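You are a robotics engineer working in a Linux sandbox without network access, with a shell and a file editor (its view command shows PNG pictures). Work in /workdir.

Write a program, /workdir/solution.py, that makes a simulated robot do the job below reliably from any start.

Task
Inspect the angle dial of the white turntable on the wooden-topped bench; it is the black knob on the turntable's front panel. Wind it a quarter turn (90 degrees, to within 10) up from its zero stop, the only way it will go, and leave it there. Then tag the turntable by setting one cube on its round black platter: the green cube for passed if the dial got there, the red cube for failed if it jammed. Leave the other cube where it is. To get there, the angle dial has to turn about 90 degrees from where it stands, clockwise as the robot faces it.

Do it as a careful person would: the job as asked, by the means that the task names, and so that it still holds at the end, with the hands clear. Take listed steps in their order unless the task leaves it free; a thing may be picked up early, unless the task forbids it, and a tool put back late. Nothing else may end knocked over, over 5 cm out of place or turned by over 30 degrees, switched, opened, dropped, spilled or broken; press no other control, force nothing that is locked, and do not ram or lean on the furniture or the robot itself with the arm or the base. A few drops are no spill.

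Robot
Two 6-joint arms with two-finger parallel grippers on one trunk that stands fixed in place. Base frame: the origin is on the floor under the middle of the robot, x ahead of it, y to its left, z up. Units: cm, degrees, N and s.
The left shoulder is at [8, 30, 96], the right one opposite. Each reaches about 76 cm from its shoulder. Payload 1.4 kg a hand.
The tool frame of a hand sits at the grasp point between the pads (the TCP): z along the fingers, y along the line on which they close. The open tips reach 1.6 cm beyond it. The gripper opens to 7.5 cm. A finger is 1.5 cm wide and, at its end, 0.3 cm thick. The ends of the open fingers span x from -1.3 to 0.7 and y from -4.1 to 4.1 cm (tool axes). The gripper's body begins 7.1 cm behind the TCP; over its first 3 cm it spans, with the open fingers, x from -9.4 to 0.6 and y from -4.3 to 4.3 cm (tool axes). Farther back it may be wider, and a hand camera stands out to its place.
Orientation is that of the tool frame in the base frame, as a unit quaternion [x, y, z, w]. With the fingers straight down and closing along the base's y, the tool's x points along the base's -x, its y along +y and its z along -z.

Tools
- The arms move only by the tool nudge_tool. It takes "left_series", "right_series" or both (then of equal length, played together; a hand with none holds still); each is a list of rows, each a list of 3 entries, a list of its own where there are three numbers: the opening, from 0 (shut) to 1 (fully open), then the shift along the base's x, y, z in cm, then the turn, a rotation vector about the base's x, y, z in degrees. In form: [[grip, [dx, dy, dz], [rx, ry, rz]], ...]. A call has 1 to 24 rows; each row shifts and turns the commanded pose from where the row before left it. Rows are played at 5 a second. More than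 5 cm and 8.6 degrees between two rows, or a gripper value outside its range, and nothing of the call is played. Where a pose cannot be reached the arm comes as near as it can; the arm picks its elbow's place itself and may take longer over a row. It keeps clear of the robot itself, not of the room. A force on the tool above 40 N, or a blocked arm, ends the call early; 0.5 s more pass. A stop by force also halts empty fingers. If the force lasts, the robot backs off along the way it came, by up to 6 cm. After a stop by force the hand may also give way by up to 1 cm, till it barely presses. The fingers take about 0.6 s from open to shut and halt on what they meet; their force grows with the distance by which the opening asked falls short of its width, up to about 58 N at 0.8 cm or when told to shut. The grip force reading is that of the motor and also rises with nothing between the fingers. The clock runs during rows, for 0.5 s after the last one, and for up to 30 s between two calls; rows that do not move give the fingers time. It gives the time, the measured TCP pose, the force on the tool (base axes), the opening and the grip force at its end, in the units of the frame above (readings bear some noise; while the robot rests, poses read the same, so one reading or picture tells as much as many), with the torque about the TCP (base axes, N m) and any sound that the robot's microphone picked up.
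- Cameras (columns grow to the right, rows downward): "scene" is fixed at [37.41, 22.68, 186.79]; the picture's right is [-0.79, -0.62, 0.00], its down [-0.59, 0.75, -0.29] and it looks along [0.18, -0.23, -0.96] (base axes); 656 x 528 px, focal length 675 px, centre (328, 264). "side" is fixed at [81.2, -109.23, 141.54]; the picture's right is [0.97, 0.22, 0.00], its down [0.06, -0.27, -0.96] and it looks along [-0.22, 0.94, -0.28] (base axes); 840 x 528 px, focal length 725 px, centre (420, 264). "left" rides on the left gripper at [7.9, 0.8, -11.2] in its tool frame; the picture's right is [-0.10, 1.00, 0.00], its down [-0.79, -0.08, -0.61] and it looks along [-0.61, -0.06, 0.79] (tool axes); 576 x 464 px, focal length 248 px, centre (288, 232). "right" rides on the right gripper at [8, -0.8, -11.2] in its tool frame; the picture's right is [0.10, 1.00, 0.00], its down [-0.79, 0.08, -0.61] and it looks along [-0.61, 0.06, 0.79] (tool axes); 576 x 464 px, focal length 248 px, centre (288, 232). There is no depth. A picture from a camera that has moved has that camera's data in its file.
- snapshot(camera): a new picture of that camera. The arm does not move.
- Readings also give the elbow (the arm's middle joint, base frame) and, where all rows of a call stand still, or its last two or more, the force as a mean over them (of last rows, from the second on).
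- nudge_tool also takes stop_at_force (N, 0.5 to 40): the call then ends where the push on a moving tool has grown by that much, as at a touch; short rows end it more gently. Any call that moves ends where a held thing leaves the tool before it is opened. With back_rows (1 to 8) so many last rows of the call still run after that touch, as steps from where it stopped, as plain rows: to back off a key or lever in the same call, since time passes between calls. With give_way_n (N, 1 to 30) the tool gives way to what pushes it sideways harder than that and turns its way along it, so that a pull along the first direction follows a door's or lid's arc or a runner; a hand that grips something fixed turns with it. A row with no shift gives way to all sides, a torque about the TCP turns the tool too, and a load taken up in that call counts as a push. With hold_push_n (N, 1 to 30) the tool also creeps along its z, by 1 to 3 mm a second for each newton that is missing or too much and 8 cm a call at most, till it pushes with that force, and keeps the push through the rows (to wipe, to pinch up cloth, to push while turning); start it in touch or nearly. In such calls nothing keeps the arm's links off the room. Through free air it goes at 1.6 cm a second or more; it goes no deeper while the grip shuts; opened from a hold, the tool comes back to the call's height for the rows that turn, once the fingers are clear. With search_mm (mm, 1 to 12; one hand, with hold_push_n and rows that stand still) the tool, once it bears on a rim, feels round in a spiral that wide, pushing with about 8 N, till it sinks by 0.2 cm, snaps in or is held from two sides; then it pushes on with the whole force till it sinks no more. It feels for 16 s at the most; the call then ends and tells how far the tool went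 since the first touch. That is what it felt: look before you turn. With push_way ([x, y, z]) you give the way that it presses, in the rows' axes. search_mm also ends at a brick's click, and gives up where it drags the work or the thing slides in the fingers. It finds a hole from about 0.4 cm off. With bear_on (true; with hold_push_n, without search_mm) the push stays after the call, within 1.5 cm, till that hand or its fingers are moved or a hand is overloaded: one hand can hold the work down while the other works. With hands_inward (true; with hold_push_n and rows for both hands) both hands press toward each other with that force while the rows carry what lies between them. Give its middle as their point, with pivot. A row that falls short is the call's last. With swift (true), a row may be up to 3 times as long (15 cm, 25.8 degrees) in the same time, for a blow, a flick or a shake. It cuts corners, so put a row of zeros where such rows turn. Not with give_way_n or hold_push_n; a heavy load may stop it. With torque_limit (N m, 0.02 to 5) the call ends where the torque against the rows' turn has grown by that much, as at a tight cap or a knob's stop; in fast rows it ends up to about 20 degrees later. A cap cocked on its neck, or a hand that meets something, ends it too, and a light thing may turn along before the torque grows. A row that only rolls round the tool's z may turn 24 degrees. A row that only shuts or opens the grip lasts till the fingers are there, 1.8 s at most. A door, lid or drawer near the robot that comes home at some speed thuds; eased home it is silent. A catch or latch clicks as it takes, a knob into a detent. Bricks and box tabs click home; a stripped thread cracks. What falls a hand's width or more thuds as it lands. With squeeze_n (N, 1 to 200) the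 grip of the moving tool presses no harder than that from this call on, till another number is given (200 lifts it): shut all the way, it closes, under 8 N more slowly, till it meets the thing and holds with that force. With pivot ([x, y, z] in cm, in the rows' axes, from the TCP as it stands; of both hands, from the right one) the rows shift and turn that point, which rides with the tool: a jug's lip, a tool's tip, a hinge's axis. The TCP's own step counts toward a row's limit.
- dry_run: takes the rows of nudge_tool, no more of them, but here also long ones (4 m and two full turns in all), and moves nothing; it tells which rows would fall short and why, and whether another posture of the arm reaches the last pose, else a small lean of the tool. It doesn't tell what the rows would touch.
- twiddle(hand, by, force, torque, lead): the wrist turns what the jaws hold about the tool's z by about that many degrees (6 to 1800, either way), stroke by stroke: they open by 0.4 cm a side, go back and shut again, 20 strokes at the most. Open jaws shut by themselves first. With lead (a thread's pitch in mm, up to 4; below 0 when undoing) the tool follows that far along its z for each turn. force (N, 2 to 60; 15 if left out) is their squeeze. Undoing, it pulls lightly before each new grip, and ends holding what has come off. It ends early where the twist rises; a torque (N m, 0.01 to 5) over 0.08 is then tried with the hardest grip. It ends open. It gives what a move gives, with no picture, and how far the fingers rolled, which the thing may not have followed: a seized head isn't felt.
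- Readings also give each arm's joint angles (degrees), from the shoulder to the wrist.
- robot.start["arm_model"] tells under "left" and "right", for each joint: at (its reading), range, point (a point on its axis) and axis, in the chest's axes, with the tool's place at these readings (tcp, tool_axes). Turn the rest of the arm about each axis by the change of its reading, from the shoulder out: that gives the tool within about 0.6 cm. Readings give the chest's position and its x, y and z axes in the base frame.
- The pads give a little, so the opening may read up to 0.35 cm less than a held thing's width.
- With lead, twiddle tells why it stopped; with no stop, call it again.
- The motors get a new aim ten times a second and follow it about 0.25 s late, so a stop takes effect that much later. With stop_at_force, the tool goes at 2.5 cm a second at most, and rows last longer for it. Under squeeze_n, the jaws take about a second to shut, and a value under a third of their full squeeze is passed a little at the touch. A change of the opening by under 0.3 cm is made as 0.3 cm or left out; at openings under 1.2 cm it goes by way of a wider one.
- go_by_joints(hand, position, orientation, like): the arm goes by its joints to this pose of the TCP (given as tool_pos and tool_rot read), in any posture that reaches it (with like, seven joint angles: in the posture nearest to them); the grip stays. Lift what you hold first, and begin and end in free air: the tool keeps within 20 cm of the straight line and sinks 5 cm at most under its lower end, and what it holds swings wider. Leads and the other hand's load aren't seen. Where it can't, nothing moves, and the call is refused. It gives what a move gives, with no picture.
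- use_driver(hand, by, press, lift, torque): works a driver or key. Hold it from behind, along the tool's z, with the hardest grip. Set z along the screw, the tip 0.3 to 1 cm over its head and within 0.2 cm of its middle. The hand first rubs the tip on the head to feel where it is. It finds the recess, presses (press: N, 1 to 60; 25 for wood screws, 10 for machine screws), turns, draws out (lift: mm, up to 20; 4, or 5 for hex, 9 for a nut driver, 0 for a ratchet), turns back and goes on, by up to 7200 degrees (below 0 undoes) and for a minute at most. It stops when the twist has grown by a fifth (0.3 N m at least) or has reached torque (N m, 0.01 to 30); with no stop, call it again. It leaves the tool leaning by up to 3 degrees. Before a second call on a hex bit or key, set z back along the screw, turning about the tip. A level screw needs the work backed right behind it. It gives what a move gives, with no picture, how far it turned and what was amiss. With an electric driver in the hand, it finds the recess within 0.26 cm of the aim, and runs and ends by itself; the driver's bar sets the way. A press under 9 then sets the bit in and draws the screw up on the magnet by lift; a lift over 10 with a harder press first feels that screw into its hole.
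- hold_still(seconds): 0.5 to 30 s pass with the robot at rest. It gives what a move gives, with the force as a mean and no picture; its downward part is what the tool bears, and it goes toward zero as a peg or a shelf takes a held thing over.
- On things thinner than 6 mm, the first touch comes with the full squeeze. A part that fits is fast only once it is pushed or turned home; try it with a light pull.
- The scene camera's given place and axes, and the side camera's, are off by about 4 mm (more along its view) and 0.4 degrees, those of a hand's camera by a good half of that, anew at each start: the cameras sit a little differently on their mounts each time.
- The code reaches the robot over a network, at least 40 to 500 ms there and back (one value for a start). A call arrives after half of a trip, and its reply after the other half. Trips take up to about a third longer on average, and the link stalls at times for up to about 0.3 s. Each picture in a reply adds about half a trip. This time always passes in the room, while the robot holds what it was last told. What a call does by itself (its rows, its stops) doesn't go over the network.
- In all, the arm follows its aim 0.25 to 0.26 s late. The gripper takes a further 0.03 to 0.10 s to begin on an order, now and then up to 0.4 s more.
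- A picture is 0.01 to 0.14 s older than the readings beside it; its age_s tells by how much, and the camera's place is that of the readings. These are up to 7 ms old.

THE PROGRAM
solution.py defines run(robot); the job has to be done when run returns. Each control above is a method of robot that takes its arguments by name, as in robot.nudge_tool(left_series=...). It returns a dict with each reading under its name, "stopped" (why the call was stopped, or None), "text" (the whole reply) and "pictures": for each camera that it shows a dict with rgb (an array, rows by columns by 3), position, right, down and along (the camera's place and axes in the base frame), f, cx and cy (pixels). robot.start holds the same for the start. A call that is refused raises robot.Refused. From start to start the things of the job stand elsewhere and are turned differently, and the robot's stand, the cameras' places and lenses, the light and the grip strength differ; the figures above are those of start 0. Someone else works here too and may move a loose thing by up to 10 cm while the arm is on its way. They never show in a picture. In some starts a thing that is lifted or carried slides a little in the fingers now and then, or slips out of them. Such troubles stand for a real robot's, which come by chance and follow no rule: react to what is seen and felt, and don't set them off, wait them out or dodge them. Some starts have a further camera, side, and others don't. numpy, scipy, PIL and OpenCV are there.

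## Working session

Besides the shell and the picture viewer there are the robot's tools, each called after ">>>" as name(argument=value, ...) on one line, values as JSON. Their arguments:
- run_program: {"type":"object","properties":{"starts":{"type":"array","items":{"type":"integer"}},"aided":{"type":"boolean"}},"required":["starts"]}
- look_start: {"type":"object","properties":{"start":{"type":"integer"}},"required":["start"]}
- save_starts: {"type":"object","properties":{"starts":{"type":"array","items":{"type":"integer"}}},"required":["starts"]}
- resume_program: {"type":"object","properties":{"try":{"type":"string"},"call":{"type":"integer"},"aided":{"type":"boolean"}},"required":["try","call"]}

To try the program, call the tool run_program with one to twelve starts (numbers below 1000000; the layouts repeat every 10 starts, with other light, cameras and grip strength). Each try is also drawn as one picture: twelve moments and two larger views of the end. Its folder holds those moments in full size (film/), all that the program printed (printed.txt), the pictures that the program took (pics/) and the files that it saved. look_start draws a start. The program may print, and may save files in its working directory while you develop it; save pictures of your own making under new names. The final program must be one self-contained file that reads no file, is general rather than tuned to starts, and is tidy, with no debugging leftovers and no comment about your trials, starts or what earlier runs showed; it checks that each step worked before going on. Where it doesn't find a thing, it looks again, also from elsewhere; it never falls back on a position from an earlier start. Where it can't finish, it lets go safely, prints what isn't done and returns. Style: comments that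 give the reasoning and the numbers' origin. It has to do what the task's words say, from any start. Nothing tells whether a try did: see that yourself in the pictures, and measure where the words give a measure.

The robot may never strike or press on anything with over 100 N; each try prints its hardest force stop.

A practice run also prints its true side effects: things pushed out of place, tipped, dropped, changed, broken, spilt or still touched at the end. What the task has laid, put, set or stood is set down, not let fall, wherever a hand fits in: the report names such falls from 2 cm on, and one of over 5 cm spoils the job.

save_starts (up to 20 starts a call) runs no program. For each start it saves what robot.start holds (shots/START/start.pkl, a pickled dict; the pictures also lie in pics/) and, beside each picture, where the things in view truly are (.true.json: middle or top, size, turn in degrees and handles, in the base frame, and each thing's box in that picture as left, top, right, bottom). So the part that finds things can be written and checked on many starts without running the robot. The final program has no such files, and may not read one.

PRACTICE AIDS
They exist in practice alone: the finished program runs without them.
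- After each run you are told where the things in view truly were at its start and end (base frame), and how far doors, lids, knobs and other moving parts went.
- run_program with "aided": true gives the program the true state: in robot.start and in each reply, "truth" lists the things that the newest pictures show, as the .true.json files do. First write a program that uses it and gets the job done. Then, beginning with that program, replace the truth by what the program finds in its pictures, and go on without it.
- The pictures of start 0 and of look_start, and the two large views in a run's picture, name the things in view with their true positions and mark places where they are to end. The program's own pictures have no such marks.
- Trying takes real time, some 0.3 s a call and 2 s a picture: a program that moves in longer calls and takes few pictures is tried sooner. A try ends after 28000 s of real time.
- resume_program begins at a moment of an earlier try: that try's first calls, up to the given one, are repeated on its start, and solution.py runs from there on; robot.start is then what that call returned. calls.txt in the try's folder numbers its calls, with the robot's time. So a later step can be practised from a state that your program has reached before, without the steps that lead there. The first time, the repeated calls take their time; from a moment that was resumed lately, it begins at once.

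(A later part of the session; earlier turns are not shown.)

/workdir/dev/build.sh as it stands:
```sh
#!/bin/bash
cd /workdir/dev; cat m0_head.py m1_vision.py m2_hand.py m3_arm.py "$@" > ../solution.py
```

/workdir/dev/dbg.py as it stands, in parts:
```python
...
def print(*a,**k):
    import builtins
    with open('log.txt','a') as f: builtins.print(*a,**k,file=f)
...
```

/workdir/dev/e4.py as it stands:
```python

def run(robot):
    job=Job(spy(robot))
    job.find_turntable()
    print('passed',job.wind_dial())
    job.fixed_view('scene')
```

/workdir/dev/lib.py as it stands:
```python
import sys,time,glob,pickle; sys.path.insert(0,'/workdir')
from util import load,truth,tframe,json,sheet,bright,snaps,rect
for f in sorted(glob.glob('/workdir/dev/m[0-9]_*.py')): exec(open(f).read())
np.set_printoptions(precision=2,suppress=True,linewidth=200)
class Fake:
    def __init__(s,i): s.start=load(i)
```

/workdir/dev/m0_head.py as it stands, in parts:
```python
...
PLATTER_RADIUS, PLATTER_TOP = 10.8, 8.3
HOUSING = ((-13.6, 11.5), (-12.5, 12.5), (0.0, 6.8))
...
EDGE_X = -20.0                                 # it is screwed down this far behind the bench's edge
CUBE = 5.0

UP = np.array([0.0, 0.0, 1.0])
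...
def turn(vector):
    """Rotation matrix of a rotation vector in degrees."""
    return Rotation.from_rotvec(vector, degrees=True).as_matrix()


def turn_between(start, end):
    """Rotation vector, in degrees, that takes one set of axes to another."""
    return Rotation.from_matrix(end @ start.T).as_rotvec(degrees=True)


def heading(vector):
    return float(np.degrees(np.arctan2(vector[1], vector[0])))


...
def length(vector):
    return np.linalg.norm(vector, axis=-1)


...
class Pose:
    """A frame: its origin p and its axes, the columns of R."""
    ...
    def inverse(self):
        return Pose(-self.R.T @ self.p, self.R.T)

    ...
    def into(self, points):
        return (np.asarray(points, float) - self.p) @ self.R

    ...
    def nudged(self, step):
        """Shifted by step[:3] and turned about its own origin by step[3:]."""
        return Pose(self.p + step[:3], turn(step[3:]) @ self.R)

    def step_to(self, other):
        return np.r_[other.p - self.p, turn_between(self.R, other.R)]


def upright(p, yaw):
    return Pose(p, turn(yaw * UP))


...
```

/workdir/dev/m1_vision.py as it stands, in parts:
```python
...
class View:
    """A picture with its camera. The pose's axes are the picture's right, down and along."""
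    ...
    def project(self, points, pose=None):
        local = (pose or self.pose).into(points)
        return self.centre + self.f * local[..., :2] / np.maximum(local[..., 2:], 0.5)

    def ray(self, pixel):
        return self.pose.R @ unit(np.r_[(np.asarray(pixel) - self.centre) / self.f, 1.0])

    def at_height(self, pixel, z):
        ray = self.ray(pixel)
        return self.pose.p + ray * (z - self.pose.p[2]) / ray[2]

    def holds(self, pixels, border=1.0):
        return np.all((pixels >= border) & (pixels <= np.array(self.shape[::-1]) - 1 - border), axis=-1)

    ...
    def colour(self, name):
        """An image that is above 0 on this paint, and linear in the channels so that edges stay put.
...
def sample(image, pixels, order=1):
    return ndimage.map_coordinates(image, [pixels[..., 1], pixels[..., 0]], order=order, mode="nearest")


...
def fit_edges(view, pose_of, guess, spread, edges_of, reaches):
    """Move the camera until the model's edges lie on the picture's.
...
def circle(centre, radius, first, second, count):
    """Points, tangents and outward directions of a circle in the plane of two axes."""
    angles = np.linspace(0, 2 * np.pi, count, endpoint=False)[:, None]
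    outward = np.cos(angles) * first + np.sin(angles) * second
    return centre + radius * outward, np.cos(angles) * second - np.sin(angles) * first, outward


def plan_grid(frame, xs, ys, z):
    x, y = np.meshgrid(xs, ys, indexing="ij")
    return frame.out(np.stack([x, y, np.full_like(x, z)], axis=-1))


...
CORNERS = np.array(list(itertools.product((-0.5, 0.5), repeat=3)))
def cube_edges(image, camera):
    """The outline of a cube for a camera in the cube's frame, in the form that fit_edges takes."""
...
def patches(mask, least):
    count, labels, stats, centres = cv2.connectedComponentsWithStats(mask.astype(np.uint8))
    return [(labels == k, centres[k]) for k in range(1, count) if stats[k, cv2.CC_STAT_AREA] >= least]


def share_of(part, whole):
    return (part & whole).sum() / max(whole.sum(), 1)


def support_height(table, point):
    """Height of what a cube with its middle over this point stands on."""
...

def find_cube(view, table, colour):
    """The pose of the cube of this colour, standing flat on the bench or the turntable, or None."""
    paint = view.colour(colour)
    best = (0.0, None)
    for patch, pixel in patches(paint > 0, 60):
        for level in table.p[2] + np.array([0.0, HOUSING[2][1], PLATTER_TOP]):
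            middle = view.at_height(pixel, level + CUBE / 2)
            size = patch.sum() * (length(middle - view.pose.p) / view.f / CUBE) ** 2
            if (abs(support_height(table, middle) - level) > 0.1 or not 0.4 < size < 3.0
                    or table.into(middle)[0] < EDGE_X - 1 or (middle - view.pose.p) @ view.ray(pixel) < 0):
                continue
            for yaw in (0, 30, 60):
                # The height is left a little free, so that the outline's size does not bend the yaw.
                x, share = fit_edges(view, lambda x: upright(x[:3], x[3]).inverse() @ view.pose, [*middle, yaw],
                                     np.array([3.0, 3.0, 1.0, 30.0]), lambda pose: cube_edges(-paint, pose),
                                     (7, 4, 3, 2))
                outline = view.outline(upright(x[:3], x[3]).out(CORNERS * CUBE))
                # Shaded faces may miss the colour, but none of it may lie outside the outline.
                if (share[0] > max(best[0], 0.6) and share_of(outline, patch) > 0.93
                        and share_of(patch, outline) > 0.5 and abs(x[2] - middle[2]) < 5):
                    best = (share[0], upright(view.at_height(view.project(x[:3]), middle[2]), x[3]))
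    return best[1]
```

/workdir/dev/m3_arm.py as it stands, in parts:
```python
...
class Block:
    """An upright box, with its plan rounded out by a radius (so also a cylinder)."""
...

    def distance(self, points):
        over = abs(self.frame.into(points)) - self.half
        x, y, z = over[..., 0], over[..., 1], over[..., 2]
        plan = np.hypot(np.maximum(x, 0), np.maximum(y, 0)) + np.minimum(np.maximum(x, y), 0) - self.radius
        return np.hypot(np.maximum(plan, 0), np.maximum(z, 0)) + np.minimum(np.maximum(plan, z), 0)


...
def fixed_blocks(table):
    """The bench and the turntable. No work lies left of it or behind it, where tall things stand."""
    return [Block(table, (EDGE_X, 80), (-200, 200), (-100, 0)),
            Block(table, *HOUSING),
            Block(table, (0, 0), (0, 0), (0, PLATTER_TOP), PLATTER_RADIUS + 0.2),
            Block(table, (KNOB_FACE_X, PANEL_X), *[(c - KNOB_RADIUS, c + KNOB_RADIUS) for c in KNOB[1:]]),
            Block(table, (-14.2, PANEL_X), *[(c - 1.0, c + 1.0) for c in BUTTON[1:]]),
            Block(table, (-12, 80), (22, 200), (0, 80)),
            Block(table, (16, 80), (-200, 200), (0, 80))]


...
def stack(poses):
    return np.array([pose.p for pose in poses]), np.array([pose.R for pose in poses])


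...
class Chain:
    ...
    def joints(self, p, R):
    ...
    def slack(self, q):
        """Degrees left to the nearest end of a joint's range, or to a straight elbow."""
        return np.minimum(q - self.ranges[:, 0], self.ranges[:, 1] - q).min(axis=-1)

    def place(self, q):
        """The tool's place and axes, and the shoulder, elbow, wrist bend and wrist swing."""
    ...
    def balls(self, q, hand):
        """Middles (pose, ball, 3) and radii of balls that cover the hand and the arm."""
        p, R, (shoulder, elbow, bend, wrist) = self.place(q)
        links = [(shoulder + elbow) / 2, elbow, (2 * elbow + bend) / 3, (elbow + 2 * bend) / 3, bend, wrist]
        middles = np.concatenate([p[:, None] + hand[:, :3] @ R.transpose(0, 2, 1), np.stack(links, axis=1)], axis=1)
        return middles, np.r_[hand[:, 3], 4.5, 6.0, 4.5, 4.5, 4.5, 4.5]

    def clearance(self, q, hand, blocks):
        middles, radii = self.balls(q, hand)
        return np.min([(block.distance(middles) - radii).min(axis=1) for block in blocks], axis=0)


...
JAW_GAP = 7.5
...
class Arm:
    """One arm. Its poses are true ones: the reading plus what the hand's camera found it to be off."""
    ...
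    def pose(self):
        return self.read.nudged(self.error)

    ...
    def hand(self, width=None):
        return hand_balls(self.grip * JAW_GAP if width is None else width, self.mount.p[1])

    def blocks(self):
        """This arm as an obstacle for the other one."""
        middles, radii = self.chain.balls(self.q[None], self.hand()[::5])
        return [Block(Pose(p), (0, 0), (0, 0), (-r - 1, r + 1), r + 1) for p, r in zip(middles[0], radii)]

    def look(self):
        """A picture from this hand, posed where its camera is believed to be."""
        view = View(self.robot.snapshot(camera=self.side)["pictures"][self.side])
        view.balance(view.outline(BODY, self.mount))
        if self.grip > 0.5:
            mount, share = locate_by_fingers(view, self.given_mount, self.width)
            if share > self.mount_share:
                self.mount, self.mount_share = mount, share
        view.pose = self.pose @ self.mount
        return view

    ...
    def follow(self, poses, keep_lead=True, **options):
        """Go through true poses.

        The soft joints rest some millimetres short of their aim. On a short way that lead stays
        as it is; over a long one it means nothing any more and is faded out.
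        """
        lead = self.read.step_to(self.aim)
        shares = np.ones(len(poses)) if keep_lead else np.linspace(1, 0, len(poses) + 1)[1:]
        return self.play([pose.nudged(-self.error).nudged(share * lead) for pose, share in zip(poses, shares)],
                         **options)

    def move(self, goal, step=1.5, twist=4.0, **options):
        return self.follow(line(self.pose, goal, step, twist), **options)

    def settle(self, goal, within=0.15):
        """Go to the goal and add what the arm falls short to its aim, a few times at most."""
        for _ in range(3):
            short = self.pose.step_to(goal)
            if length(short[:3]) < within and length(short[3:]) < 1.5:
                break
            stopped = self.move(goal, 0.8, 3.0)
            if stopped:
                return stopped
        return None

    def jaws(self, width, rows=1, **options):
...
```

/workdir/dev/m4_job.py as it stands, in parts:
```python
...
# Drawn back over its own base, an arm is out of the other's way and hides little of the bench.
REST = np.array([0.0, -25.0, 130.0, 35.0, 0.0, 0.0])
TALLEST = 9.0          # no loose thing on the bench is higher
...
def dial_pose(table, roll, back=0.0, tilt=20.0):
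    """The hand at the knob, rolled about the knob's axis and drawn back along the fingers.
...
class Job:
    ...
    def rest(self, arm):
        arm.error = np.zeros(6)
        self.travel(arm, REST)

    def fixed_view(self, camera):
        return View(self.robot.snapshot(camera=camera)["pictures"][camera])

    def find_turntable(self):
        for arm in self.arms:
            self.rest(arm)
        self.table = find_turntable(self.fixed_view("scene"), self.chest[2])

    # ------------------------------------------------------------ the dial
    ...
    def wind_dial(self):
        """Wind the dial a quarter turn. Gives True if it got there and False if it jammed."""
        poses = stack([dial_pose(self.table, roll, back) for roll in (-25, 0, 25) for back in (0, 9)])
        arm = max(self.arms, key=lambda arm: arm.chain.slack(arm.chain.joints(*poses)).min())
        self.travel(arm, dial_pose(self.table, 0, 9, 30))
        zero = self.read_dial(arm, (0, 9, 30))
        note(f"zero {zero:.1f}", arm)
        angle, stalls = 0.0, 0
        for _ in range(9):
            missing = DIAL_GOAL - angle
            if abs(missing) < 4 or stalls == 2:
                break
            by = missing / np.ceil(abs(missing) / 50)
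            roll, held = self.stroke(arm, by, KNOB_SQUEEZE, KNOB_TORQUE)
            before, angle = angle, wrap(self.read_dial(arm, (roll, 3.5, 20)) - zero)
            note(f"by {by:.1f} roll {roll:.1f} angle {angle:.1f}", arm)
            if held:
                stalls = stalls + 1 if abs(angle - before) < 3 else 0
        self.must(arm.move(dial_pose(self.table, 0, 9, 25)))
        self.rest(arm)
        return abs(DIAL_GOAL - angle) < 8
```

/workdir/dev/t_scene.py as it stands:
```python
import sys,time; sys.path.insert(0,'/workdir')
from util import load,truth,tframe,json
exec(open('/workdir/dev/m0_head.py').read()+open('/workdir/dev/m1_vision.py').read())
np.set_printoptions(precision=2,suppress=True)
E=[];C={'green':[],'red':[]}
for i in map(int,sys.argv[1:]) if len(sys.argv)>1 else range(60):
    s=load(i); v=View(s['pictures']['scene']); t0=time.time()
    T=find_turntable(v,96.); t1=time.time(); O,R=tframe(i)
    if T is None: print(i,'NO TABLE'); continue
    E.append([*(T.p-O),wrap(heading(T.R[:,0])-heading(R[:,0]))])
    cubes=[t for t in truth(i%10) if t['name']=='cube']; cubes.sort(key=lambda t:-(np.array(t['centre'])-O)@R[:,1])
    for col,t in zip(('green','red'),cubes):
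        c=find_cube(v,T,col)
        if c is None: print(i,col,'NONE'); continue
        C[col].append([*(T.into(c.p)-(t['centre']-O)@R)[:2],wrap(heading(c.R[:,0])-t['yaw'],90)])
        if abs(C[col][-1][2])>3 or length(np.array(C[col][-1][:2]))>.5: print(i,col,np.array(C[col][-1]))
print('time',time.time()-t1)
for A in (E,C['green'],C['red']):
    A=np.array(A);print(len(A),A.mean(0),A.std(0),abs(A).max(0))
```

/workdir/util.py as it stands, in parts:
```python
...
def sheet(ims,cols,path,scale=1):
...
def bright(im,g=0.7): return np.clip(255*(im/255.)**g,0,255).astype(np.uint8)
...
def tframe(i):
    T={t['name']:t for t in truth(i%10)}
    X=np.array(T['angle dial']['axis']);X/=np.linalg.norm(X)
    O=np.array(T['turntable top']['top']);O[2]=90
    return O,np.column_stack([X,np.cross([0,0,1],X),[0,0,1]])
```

View /workdir/runs/008_start5/film.png

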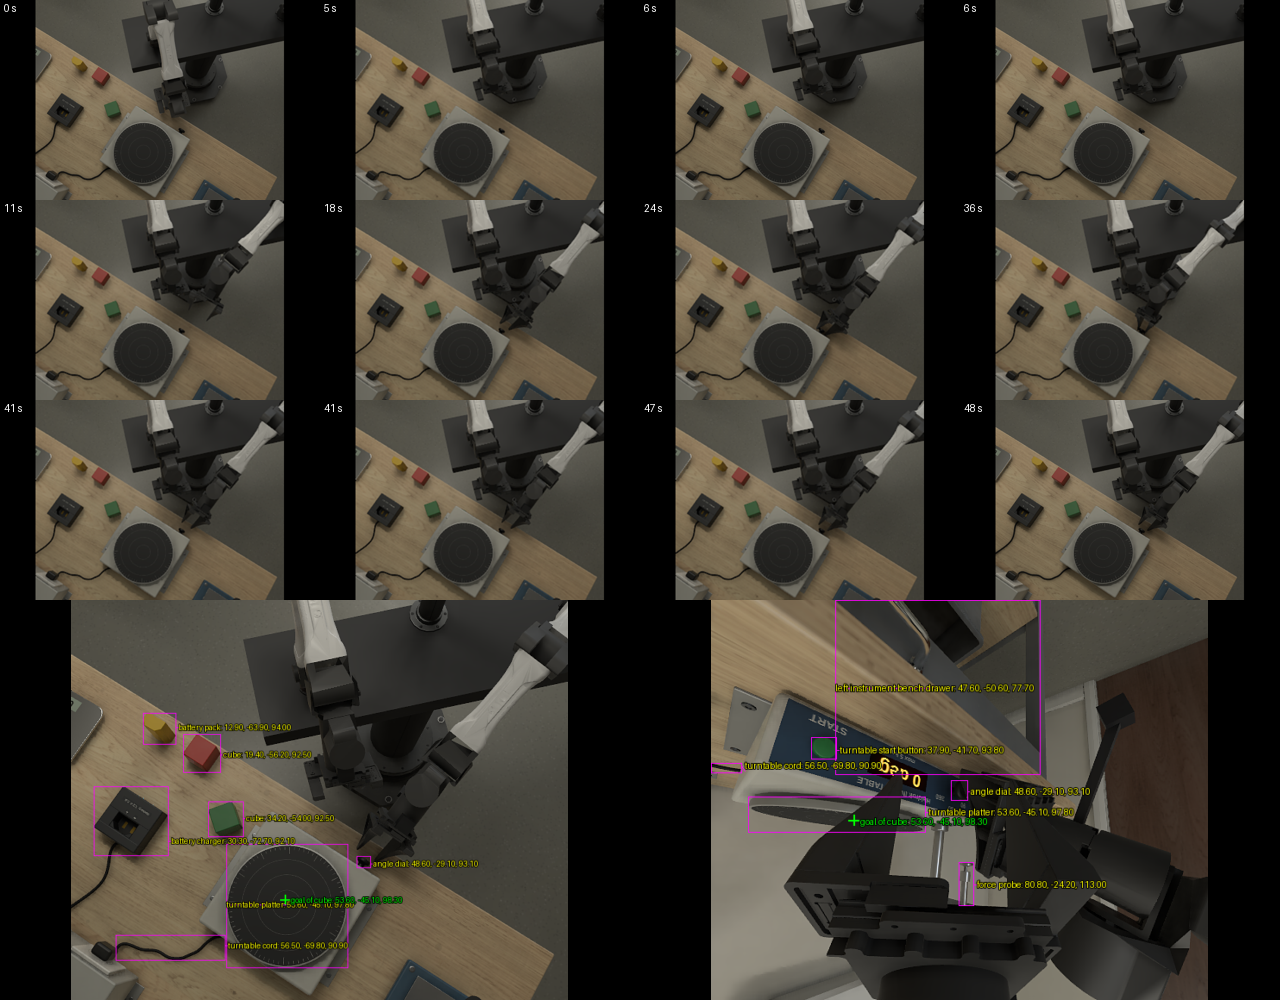

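```bash
cd /workdir && python - <<'E'
p='dev/m3_arm.py'; s=open(p).read()
s=s.replace('''        lead = self.read.step_to(self.aim)
        shares''','''        lead = self.read.step_to(self.aim)
        lead /= max(1.0, length(lead[:3]) / 1.5, length(lead[3:]) / 6.0)      # more would be pressing on something
        shares''')
s=s.replace('''        for _ in range(3):
            short = self.pose.step_to(goal)
            if length(short[:3]) < within and length(short[3:]) < 1.5:
                break
            stopped = self.move(goal, 0.8, 3.0)
            if stopped:
                return stopped
        return None
''','''        for _ in range(3):
            short = self.pose.step_to(goal)
            if length(short[:3]) < within and length(short[3:]) < 1.5:
                break
            stopped = self.move(goal, 0.8, 3.0)
            if stopped:
                return stopped
        return "it falls short" if length(goal.p - self.pose.p) > within + 0.5 else None
''')
open(p,'w').write(s)
p='dev/m4_job.py'; s=open(p).read()
s=s.replace("REST = np.array([0.0, -25.0, 130.0, 35.0, 0.0, 0.0])","REST = np.array([0.0, -25.0, 118.0, 70.0, 0.0, 0.0])")
s=s.replace('''        for arm in self.arms:
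            self.rest(arm)
        self.table = find_turntable(self.fixed_view("scene"), self.chest[2])
''','''        self.table = find_turntable(View(self.robot.start["pictures"]["scene"]), self.chest[2])
        for arm in self.arms:
            self.rest(arm)
        self.table = find_turntable(self.fixed_view("scene"), self.chest[2])
''')
s=s.replace('''        arm = max(self.arms, key=lambda arm: arm.chain.slack(arm.chain.joints(*poses)).min())
''','''
        def ease(arm):
            q = arm.chain.joints(*poses)
            other = self.arms[1 - self.arms.index(arm)]
            return min(arm.chain.slack(q).min(), 2 * arm.chain.clearance(q, arm.hand(), other.blocks()).min())

        print([ease(a) for a in self.arms])
        arm = max(self.arms, key=ease)
''')
open(p,'w').write(s)
E
cat > /tmp/a.py <<'E'
exec(open('/workdir/dev/lib.py').read())
for i in range(10):
    r=Fake(i); T=Pose(*tframe(i)); arms=[Arm(r,s) for s in('left','right')]
    for a in arms:
        p,R,_=a.chain.place(REST[None]); a.read=Pose(p[0],R[0])
    out=[]
    for a,o in (arms,arms[::-1]):
        q=a.chain.joints(*stack([dial_pose(T,ro,b) for ro in(-25,0,25) for b in(0,9)]))
        q2=a.chain.joints(*stack([dial_pose(T,ro,b) for ro in(-25,0,25) for b in(0,3.5)]+[dial_pose(T,0,9,30)]))
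        out+=[a.chain.slack(q).min(),a.chain.slack(q2).min(),a.chain.clearance(q,a.hand(),o.blocks()).min(),a.chain.clearance(REST[None],a.hand(),fixed_blocks(T))[0]]
    print(i,np.array(out))
print(arms[0].read.p)
E
python /tmp/a.py
```

```text
0 [ 40.63  51.12  27.99  29.49 -12.06 -12.06   1.63  29.47]
1 [-24.14 -24.14  -3.55  52.57  18.77  24.03  34.38  15.49]
2 [27.2  35.07 22.22 20.85 21.89 25.91  5.32 21.1 ]
3 [ 40.62  51.13  28.01  29.5  -12.12 -12.12   1.62  29.48]
4 [27.21 35.09 22.23 20.84 21.87 25.89  5.31 21.08]
5 [23.42 23.42  1.47 47.9  16.06 17.89 27.34 11.8 ]
6 [36.9  41.51 18.32 29.49 31.7  35.96 10.19 29.49]
7 [21.59 29.51 27.08 20.85 20.51 23.98  0.69 21.1 ]
8 [ 40.64  51.11  27.99  29.48 -12.06 -12.06   1.63  29.48]
9 [ 40.66  51.13  28.    29.5  -12.17 -12.17   1.63  29.5 ]
[ 24.43  30.   100.38]
```

```bash
cd /workdir && dev/build.sh m4_job.py dbg.py e4.py && python -c "import solution"
```

```text
(no output)
```

>>> run_program(starts=[5,15,10,12,13], aided=true)

```text
start 5: the program ran to its end; ended at 69 s after 37 calls; force stops 0; side effects: none; picture: runs/009_start5/film.png
truly, at the start (base frame, cm): angle dial middle [48.6, -29.1, 93.1], turned to -0.0 degrees (shut 0.0, open 120.0); cube middle [34.2, -54.0, 92.5], turned -82.0 degrees; turntable top top [53.6, -45.1, 98.3], turned 135.0 degrees; turntable start button middle [37.9, -41.7, 93.8], slid to -0.0 (shut 0.0, open 0.2); left instrument bench drawer middle [47.6, -50.6, 77.7], slid to 0.0 (shut 0.0, open 41.5); cube middle [19.4, -56.2, 92.5], turned 135.0 degrees; turntable platter middle [53.6, -45.1, 97.8], turned to 0.0 degrees (shut 0.0, open 360.0); battery pack middle [12.9, -63.9, 94.0], turned -132.0 degrees; battery charger middle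 [30.3, -72.7, 92.1], turned -135.0 degrees
truly, at the end (base frame, cm): angle dial middle [48.6, -29.1, 93.1], turned to 90.8 degrees (shut 0.0, open 120.0); cube middle [34.2, -54.0, 92.5], turned -82.0 degrees; turntable top top [53.6, -45.1, 98.3], turned 135.0 degrees; turntable start button middle [37.9, -41.7, 93.8], slid to -0.0 (shut 0.0, open 0.2); cube middle [19.4, -56.2, 92.5], turned 135.0 degrees; turntable platter middle [53.6, -45.1, 97.8], turned to 0.0 degrees (shut 0.0, open 360.0); battery pack middle [12.9, -63.9, 94.0], turned -132.0 degrees; left instrument bench drawer middle [47.6, -50.6, 77.7], slid to 0.0 (shut 0.0, open 41.5); battery charger middle [30.3, -72.7, 92.1], turned -135.0 degrees
truly, parts that move: angle dial turns from 0 (shut) to 120 (open) degrees: -0 at the start, -0 to 90.8 on the way, 90.8 at the end; turntable start button slides from 0 (shut) to 2 (open) mm: -0 at the start, -0 to -0 on the way, -0 at the end; left instrument bench drawer slides from 0 (shut) to 415 (open) mm: 0 at the start, 0 to 0 on the way, 0 at the end; turntable platter turns from 0 (shut) to 360 (open) degrees: 0 at the start, 0 to 0 on the way, 0 at the end; force probe slides from 0 (shut) to 100 (open) mm: -0 at the start, -0 to -0 on the way, -0 at the end; force gauge switch turns from -18 (shut) to 18 (open) degrees: -18 at the start, -18 to -18 on the way, -18 at the end; press lever turns from 0 (shut) to 90 (open) degrees: -0 at the start, -0 to -0 on the way, -0 at the end; zero button slides from 0 (shut) to 2 (open) mm: -0 at the start, -0 to -0 on the way, -0 at the end

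start 15: the program ran to its end; ended at 57 s after 34 calls; force stops 0; side effects: none; picture: runs/009_start15/film.png
truly, at the start (base frame, cm): angle dial middle [48.6, -29.1, 93.1], turned to -0.0 degrees (shut 0.0, open 120.0); cube middle [34.2, -54.0, 92.5], turned -82.0 degrees; turntable top top [53.6, -45.1, 98.3], turned 135.0 degrees; turntable start button middle [37.9, -41.7, 93.8], slid to -0.0 (shut 0.0, open 0.2); left instrument bench drawer middle [47.6, -50.6, 77.7], slid to 0.0 (shut 0.0, open 41.5); cube middle [19.4, -56.2, 92.5], turned 135.0 degrees; turntable platter middle [53.6, -45.1, 97.8], turned to 0.0 degrees (shut 0.0, open 360.0); battery pack middle [12.9, -63.9, 94.0], turned -132.0 degrees; battery charger middle [30.3, -72.7, 92.1], turned -135.0 degrees
truly, at the end (base frame, cm): angle dial middle [48.6, -29.1, 93.1], turned to 91.2 degrees (shut 0.0, open 120.0); cube middle [34.2, -54.0, 92.5], turned -82.0 degrees; turntable top top [53.6, -45.1, 98.3], turned 135.0 degrees; turntable start button middle [37.9, -41.7, 93.8], slid to -0.0 (shut 0.0, open 0.2); cube middle [19.4, -56.2, 92.5], turned 135.0 degrees; turntable platter middle [53.6, -45.1, 97.8], turned to 0.0 degrees (shut 0.0, open 360.0); battery pack middle [12.9, -63.9, 94.0], turned -132.0 degrees; left instrument bench drawer middle [47.6, -50.6, 77.7], slid to 0.0 (shut 0.0, open 41.5); battery charger middle [30.3, -72.7, 92.1], turned -135.0 degrees
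truly, parts that move: angle dial turns from 0 (shut) to 120 (open) degrees: -0 at the start, -0 to 91.2 on the way, 91.2 at the end; turntable start button slides from 0 (shut) to 2 (open) mm: -0 at the start, -0 to -0 on the way, -0 at the end; left instrument bench drawer slides from 0 (shut) to 415 (open) mm: 0 at the start, 0 to 0 on the way, 0 at the end; turntable platter turns from 0 (shut) to 360 (open) degrees: 0 at the start, 0 to 0 on the way, 0 at the end; zero button slides from 0 (shut) to 2 (open) mm: -0 at the start, -0 to -0 on the way, -0 at the end; force probe slides from 0 (shut) to 100 (open) mm: -0 at the start, -0 to -0 on the way, -0 at the end; force gauge switch turns from -18 (shut) to 18 (open) degrees: -18 at the start, -18 to -18 on the way, -18 at the end

start 10: the program ran to its end; ended at 62 s after 37 calls; force stops 0; side effects: none; picture: runs/009_start10/film.png
truly, at the start (base frame, cm): angle dial middle [60.0, 13.8, 93.1], turned to -0.0 degrees (shut 0.0, open 120.0); cube middle [62.0, -11.1, 92.5], turned 20.0 degrees; turntable top top [74.8, 6.0, 98.3], turned -180.0 degrees; cube middle [58.8, -26.0, 92.5], turned -180.0 degrees; battery pack middle [59.6, -36.0, 94.0], turned -87.0 degrees; turntable start button middle [61.3, -2.7, 93.8], slid to -0.0 (shut 0.0, open 0.2); battery charger middle [77.8, -30.0, 92.1], turned -90.0 degrees; kitchen scale middle [72.8, -57.0, 90.9], turned -88.0 degrees; turntable platter middle [74.8, 6.0, 97.8], turned to 0.0 degrees (shut 0.0, open 360.0)
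truly, at the end (base frame, cm): angle dial middle [60.0, 13.8, 93.1], turned to 89.5 degrees (shut 0.0, open 120.0); cube middle [62.0, -11.1, 92.5], turned 20.0 degrees; turntable top top [74.8, 6.0, 98.3], turned -180.0 degrees; cube middle [58.8, -26.0, 92.5], turned -180.0 degrees; battery pack middle [59.6, -36.0, 94.0], turned -87.0 degrees
truly, parts that move: angle dial turns from 0 (shut) to 120 (open) degrees: -0 at the start, -0 to 89.5 on the way, 89.5 at the end; turntable start button slides from 0 (shut) to 2 (open) mm: -0 at the start, -0 to -0 on the way, -0 at the end; turntable platter turns from 0 (shut) to 360 (open) degrees: 0 at the start, 0 to 0 on the way, 0 at the end; left instrument bench drawer slides from 0 (shut) to 415 (open) mm: 0 at the start, 0 to 0 on the way, 0 at the end; zero button slides from 0 (shut) to 2 (open) mm: -0 at the start, -0 to -0 on the way, -0 at the end; force probe slides from 0 (shut) to 100 (open) mm: -0 at the start, -0 to -0 on the way, -0 at the end; force gauge switch turns from -18 (shut) to 18 (open) degrees: -18 at the start, -18 to -18 on the way, -18 at the end

start 12: the program ran to its end; ended at 76 s after 36 calls; force stops 0; side effects: none; picture: runs/009_start12/film.png
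truly, at the start (base frame, cm): angle dial middle [50.0, 8.8, 93.1], turned to -0.0 degrees (shut 0.0, open 120.0); cube middle [56.4, -17.9, 92.5], turned 159.0 degrees; turntable top top [64.8, 1.0, 98.3], turned -180.0 degrees; cube middle [52.0, -27.0, 92.5], turned -180.0 degrees; battery pack middle [52.8, -37.0, 94.0], turned -87.0 degrees; turntable start button middle [51.3, -7.7, 93.8], slid to -0.0 (shut 0.0, open 0.2); battery charger middle [67.8, -35.0, 92.1], turned -90.0 degrees; force probe middle [69.2, 35.0, 113.0], slid to -0.0 (shut 0.0, open 10.0); force gauge switch middle [62.8, 37.2, 119.6], turned to -18.0 degrees (shut -18.0, open 18.0); zero button middle [63.8, 32.9, 119.9], slid to -0.0 (shut 0.0, open 0.2); turntable platter middle [64.8, 1.0, 97.8], turned to 0.0 degrees (shut 0.0, open 360.0); left instrument bench drawer middle [64.4, -7.1, 77.7], slid to 0.0 (shut 0.0, open 41.5); kitchen scale tare button middle [54.4, -67.8, 91.9], slid to -0.0 (shut 0.0, open 0.2)
truly, at the end (base frame, cm): angle dial middle [50.0, 8.8, 93.1], turned to 89.6 degrees (shut 0.0, open 120.0); cube middle [56.4, -17.9, 92.5], turned 159.0 degrees; turntable top top [64.8, 1.0, 98.3], turned -180.0 degrees; cube middle [52.0, -27.0, 92.5], turned -180.0 degrees; battery pack middle [52.8, -37.0, 94.0], turned -87.0 degrees; turntable start button middle [51.3, -7.7, 93.8], slid to -0.0 (shut 0.0, open 0.2); force gauge switch middle [62.8, 37.2, 119.6], turned to -18.0 degrees (shut -18.0, open 18.0); zero button middle [63.8, 32.9, 119.9], slid to -0.0 (shut 0.0, open 0.2); battery charger middle [67.8, -35.0, 92.1], turned -90.0 degrees
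truly, parts that move: angle dial turns from 0 (shut) to 120 (open) degrees: -0 at the start, -0 to 89.6 on the way, 89.6 at the end; turntable start button slides from 0 (shut) to 2 (open) mm: -0 at the start, -0 to -0 on the way, -0 at the end; force probe slides from 0 (shut) to 100 (open) mm: -0 at the start, -0 to -0 on the way, -0 at the end; force gauge switch turns from -18 (shut) to 18 (open) degrees: -18 at the start, -18 to -18 on the way, -18 at the end; zero button slides from 0 (shut) to 2 (open) mm: -0 at the start, -0 to -0 on the way, -0 at the end; turntable platter turns from 0 (shut) to 360 (open) degrees: 0 at the start, 0 to 0 on the way, 0 at the end; left instrument bench drawer slides from 0 (shut) to 415 (open) mm: 0 at the start, 0 to 0 on the way, 0 at the end; kitchen scale tare button slides from 0 (shut) to 2 (open) mm: -0 at the start, -0 to -0 on the way, -0 at the end

start 13: the program ran to its end; ended at 62 s after 35 calls; force stops 0; side effects: none; picture: runs/009_start13/film.png
truly, at the start (base frame, cm): angle dial middle [60.0, 13.8, 93.1], turned to -0.0 degrees (shut 0.0, open 120.0); cube middle [62.3, -16.3, 92.5], turned 100.0 degrees; turntable top top [74.8, 6.0, 98.3], turned -180.0 degrees; cube middle [58.8, -26.0, 92.5], turned -180.0 degrees; battery pack middle [59.6, -36.0, 94.0], turned -87.0 degrees; turntable start button middle [61.3, -2.7, 93.8], slid to -0.0 (shut 0.0, open 0.2); battery charger middle [77.8, -30.0, 92.1], turned -90.0 degrees; kitchen scale middle [72.8, -57.0, 90.9], turned -88.0 degrees; turntable platter middle [74.8, 6.0, 97.8], turned to 0.0 degrees (shut 0.0, open 360.0)
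truly, at the end (base frame, cm): angle dial middle [60.0, 13.8, 93.1], turned to 90.1 degrees (shut 0.0, open 120.0); cube middle [62.3, -16.3, 92.5], turned 100.0 degrees; turntable top top [74.8, 6.0, 98.3], turned -180.0 degrees; cube middle [58.8, -26.0, 92.5], turned -180.0 degrees; battery pack middle [59.6, -36.0, 94.0], turned -87.0 degrees
truly, parts that move: angle dial turns from 0 (shut) to 120 (open) degrees: -0 at the start, -0 to 90.1 on the way, 90.1 at the end; turntable start button slides from 0 (shut) to 2 (open) mm: -0 at the start, -0 to -0 on the way, -0 at the end; turntable platter turns from 0 (shut) to 360 (open) degrees: 0 at the start, 0 to 0 on the way, 0 at the end; left instrument bench drawer slides from 0 (shut) to 415 (open) mm: 0 at the start, 0 to 0 on the way, 0 at the end; zero button slides from 0 (shut) to 2 (open) mm: -0 at the start, -0 to -0 on the way, -0 at the end; force probe slides from 0 (shut) to 100 (open) mm: -0 at the start, -0 to -0 on the way, -0 at the end; force gauge switch turns from -18 (shut) to 18 (open) degrees: -18 at the start, -18 to -18 on the way, -18 at the end; press lever turns from 0 (shut) to 90 (open) degrees: -0 at the start, -0 to -0 on the way, -0 at the end
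```

```bash
cd /workdir && python - <<'E'
p='dev/m1_vision.py'; s=open(p).read()
a=s.index('def find_cube(')
s=s[:a]+'''def fit_cube(view, paint, patch, guess, spread, reaches):
    """The cube's pose near the guess that best explains this patch, and how well (0: not at all)."""
    x, share = fit_edges(view, lambda x: guess.nudged(x).inverse() @ view.pose, np.zeros(6), np.array(spread),
                         lambda pose: cube_edges(-paint, pose), reaches)
    cube = guess.nudged(x)
    outline = view.outline(cube.out(CORNERS * CUBE))
    # Shaded or hidden faces may miss the colour, but hardly any of it may lie outside the outline.
    return share[0] * (share_of(outline, patch) > 0.92 and share_of(patch, outline) > 0.5), cube


def find_cube(view, table, colour):
    """From above: the cube of this colour, standing on the bench or the turntable, or None."""
    paint = view.colour(colour)
    best = (0.6, None)
    for patch, pixel in patches(paint > 0, 60):
        for level in table.p[2] + np.array([0.0, HOUSING[2][1], PLATTER_TOP]):
            middle = view.at_height(pixel, level + CUBE / 2)
            size = patch.sum() * (length(middle - view.pose.p) / view.f / CUBE) ** 2
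            if abs(support_height(table, middle) - level) > 0.1 or not 0.4 < size < 3.0 or not in_reach(table, middle):
                continue
            for yaw in (0, 30, 60):
                # The height is left a little free, so that the outline's size does not bend the yaw.
                share, cube = fit_cube(view, paint, patch, upright(middle, yaw), (3, 3, 1, 0.1, 0.1, 30), (7, 4, 3, 2))
                if share > best[0] and abs(cube.p[2] - middle[2]) < 5:
                    best = (share, upright(view.at_height(view.project(cube.p), middle[2]), heading(cube.R[:, 0])))
    return best[1]


def in_reach(table, point):
    """Whether this point is over the part of the bench where the job's things can be."""
    x, y, _ = table.into(point)
    return EDGE_X - 1 < x < WORK[0][1] and WORK[1][0] < y < WORK[1][1]


def sight_cube(view, colour, guess, within):
    """From a hand: the cube of this colour within so many cm of the guess, or None.

    Its known size tells how far away it is, so this needs no trust in the hand's height.
    """
    paint = view.colour(colour)
    best = (0.45, None)
    for patch, pixel in patches(paint > 0, 300):
        starts = [guess]
        for yaw in (0, 30, 60):
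            cube = Pose(view.pose.p + 20 * view.ray(pixel), turn(yaw * UP) @ guess.R)
            for _ in range(2):
                scale = np.sqrt(view.outline(cube.out(CORNERS * CUBE)).sum() / patch.sum())
                cube = Pose(view.pose.p + scale * (cube.p - view.pose.p), cube.R)
            starts.append(cube)
        for start in starts:
            if length(start.p - guess.p) < within + 3:
                share, cube = fit_cube(view, paint, patch, start, (2, 2, 2, 1.5, 1.5, 15), (14, 8, 4, 3, 2))
                if share > best[0] and length(cube.p - guess.p) < within:
                    best = (share, cube)
    if best[1] is None:
        return None
    # Of the four ways that a cube may be said to face, the one nearest to the guess.
    quarters = np.round(turn_between(best[1].R, guess.R) @ best[1].R[:, 2] / 90)
    print('    share %.2f'%best[0])
    return best[1] @ upright((0, 0, 0), 90 * quarters)
'''
open(p,'w').write(s)
p='dev/m0_head.py'; s=open(p).read()
s=s.replace('''CUBE = 5.0
''','''WORK = ((EDGE_X, 16.0), (-70.0, 22.0))         # behind this part of the bench and left of it, tall things stand
TALLEST = 9.0                                  # within it, no loose thing is higher
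CUBE = 5.0
''')
open(p,'w').write(s)
p='dev/m3_arm.py'; s=open(p).read()
s=s.replace('''    """The bench and the turntable. No work lies left of it or behind it, where tall things stand."""''','''    """The bench, the turntable with its knob and button, and all that lies outside the work."""''')
s=s.replace('''            Block(table, (-12, 80), (22, 200), (0, 80)),
            Block(table, (16, 80), (-200, 200), (0, 80))]
''','''            Block(table, (-12, 80), (WORK[1][1], 200), (0, 80)),
            Block(table, (WORK[0][1], 80), (-200, 200), (0, 80))]


def find_things(view, table, known):
    """Blocks round whatever stands on the bench's wood, outside the mask of what is known."""
    cell = 0.5
    xs, ys = np.arange(EDGE_X + 1.5, WORK[0][1], cell), np.arange(*WORK[1], cell)
    foot = view.project(plan_grid(table, xs, ys, 0.0))
    seen = view.holds(foot) & ~sample(known, foot, 0)
    if seen.sum() < 500:
        return []
    # Shade changes the wood's brightness, but hardly its tint. Grey is 0.23 off that tint.
    logs = np.log(cv2.GaussianBlur(view.rgb, (0, 0), 1.0) + 6.0)
    logs -= [np.median(sample(logs[..., k], foot)[seen]) for k in range(3)]
    odd = (length(logs[..., ::2] - logs[..., 1:2]) > 0.14) | (logs.mean(axis=2) < -1.0)
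    odd = ndimage.binary_opening(odd & ~known, np.ones((7, 7)))              # cords and slivers drop out

    # A thing can only be so high over a spot if it covers that whole upright line in the picture.
    blocks, standing = [], seen & sample(odd, foot, 0)
    for low, high in ((2.0, 5.0), (5.0, TALLEST)):
        for z in np.linspace(0, low, 6):
            pixels = view.project(plan_grid(table, xs, ys, z))
            standing &= sample(odd | known, pixels, 0) | ~view.holds(pixels)
        for patch, _ in patches(standing, 8):
            rows, columns = np.nonzero(patch)
            middle, size, yaw = cv2.minAreaRect(np.float32(np.column_stack([xs[rows], ys[columns]])))
            spans = [(-side / 2 - cell, side / 2 + cell) for side in size]
            blocks.append(Block(table @ upright((*middle, 0), yaw), *spans, (0, high)))
    return blocks
''')
s=s.replace('''    def distance(self, points):''','''    def corners(self):
        return self.frame.out(2 * CORNERS * (self.half + [self.radius, self.radius, 0]))

    def distance(self, points):''')
s=s.replace('''    def look(self):''','''    def hides(self, view):
        """Mask of what this arm may hide in a picture."""
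        mask = np.zeros(view.shape, np.uint8)
        middles, radii = self.chain.balls(self.q[None], self.hand(JAW_GAP))
        for middle, radius in zip(middles[0], radii + 2.5):
            pixel = np.clip(view.project(middle), -4000, 4000)
            cv2.circle(mask, tuple(map(int, pixel)), int(view.f * radius / length(middle - view.pose.p)), 1, -1)
        return mask > 0

    def look(self):''')
open(p,'w').write(s)
E
cat > dev/t_things.py <<'E'
exec(open('/workdir/dev/lib.py').read())
def turntable_mask(view,table):
    return view.outline(Block(table,(-16.5,13),(-15.5,15.5),(0,0.5)).corners().tolist()+Block(table,(-16,12.5),(-13,13),(0,PLATTER_TOP)).corners().tolist())
ims=[]
for i in map(int,sys.argv[1:]):
    r=Fake(i); v=View(r.start['pictures']['scene']); T=find_turntable(v,96.)
    arms=[Arm(r,s) for s in('left','right')]
    known=arms[0].hides(v)|arms[1].hides(v)|turntable_mask(v,T)
    for c in('green','red'):
        cube=find_cube(v,T,c)
        if cube: known|=v.outline(cube.out(CORNERS*(CUBE+.8)))
    t0=time.time(); B=find_things(v,T,known)
    im=bright(v.rgb,.8).copy(); im[known]=im[known]*.6+np.array([0,0,80])
    for b in B:
        P=b.corners(); P=P[P[:,2]<T.p[2]+1]; h=cv2.convexHull(np.int32(v.project(P)))
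        cv2.polylines(im,[h],True,(255,0,255) if b.half[2]>3 else (0,255,255),1)
    ims.append(im); print(i,len(B),time.time()-t0)
sheet(ims,3,'v/a.png',.9)
E
python dev/t_things.py 10 21 32 44 55 16 27 38 49; python dev/t_scene.py
```

```text
10 2 0.057570457458496094
21 6 0.061187028884887695
32 8 0.053205013275146484
44 6 0.055793046951293945
55 4 0.05795574188232422
16 2 0.05759787559509277
27 6 0.0547029972076416
38 7 0.05622148513793945
49 7 0.05340147018432617
11 red NONE
14 red [-0.63  0.26 -0.1 ]
16 red NONE
21 red NONE
51 red NONE
time 0.21106672286987305
60 [ 0.01 -0.01  0.12  0.09] [0.48 0.49 0.53 0.44] [1.04 1.3  1.43 1.12]
60 [-0.06  0.02 -0.22] [0.13 0.09 0.47] [0.45 0.24 1.1 ]
56 [-0.07  0.05 -0.13] [0.2  0.12 0.32] [0.63 0.27 0.77]
```

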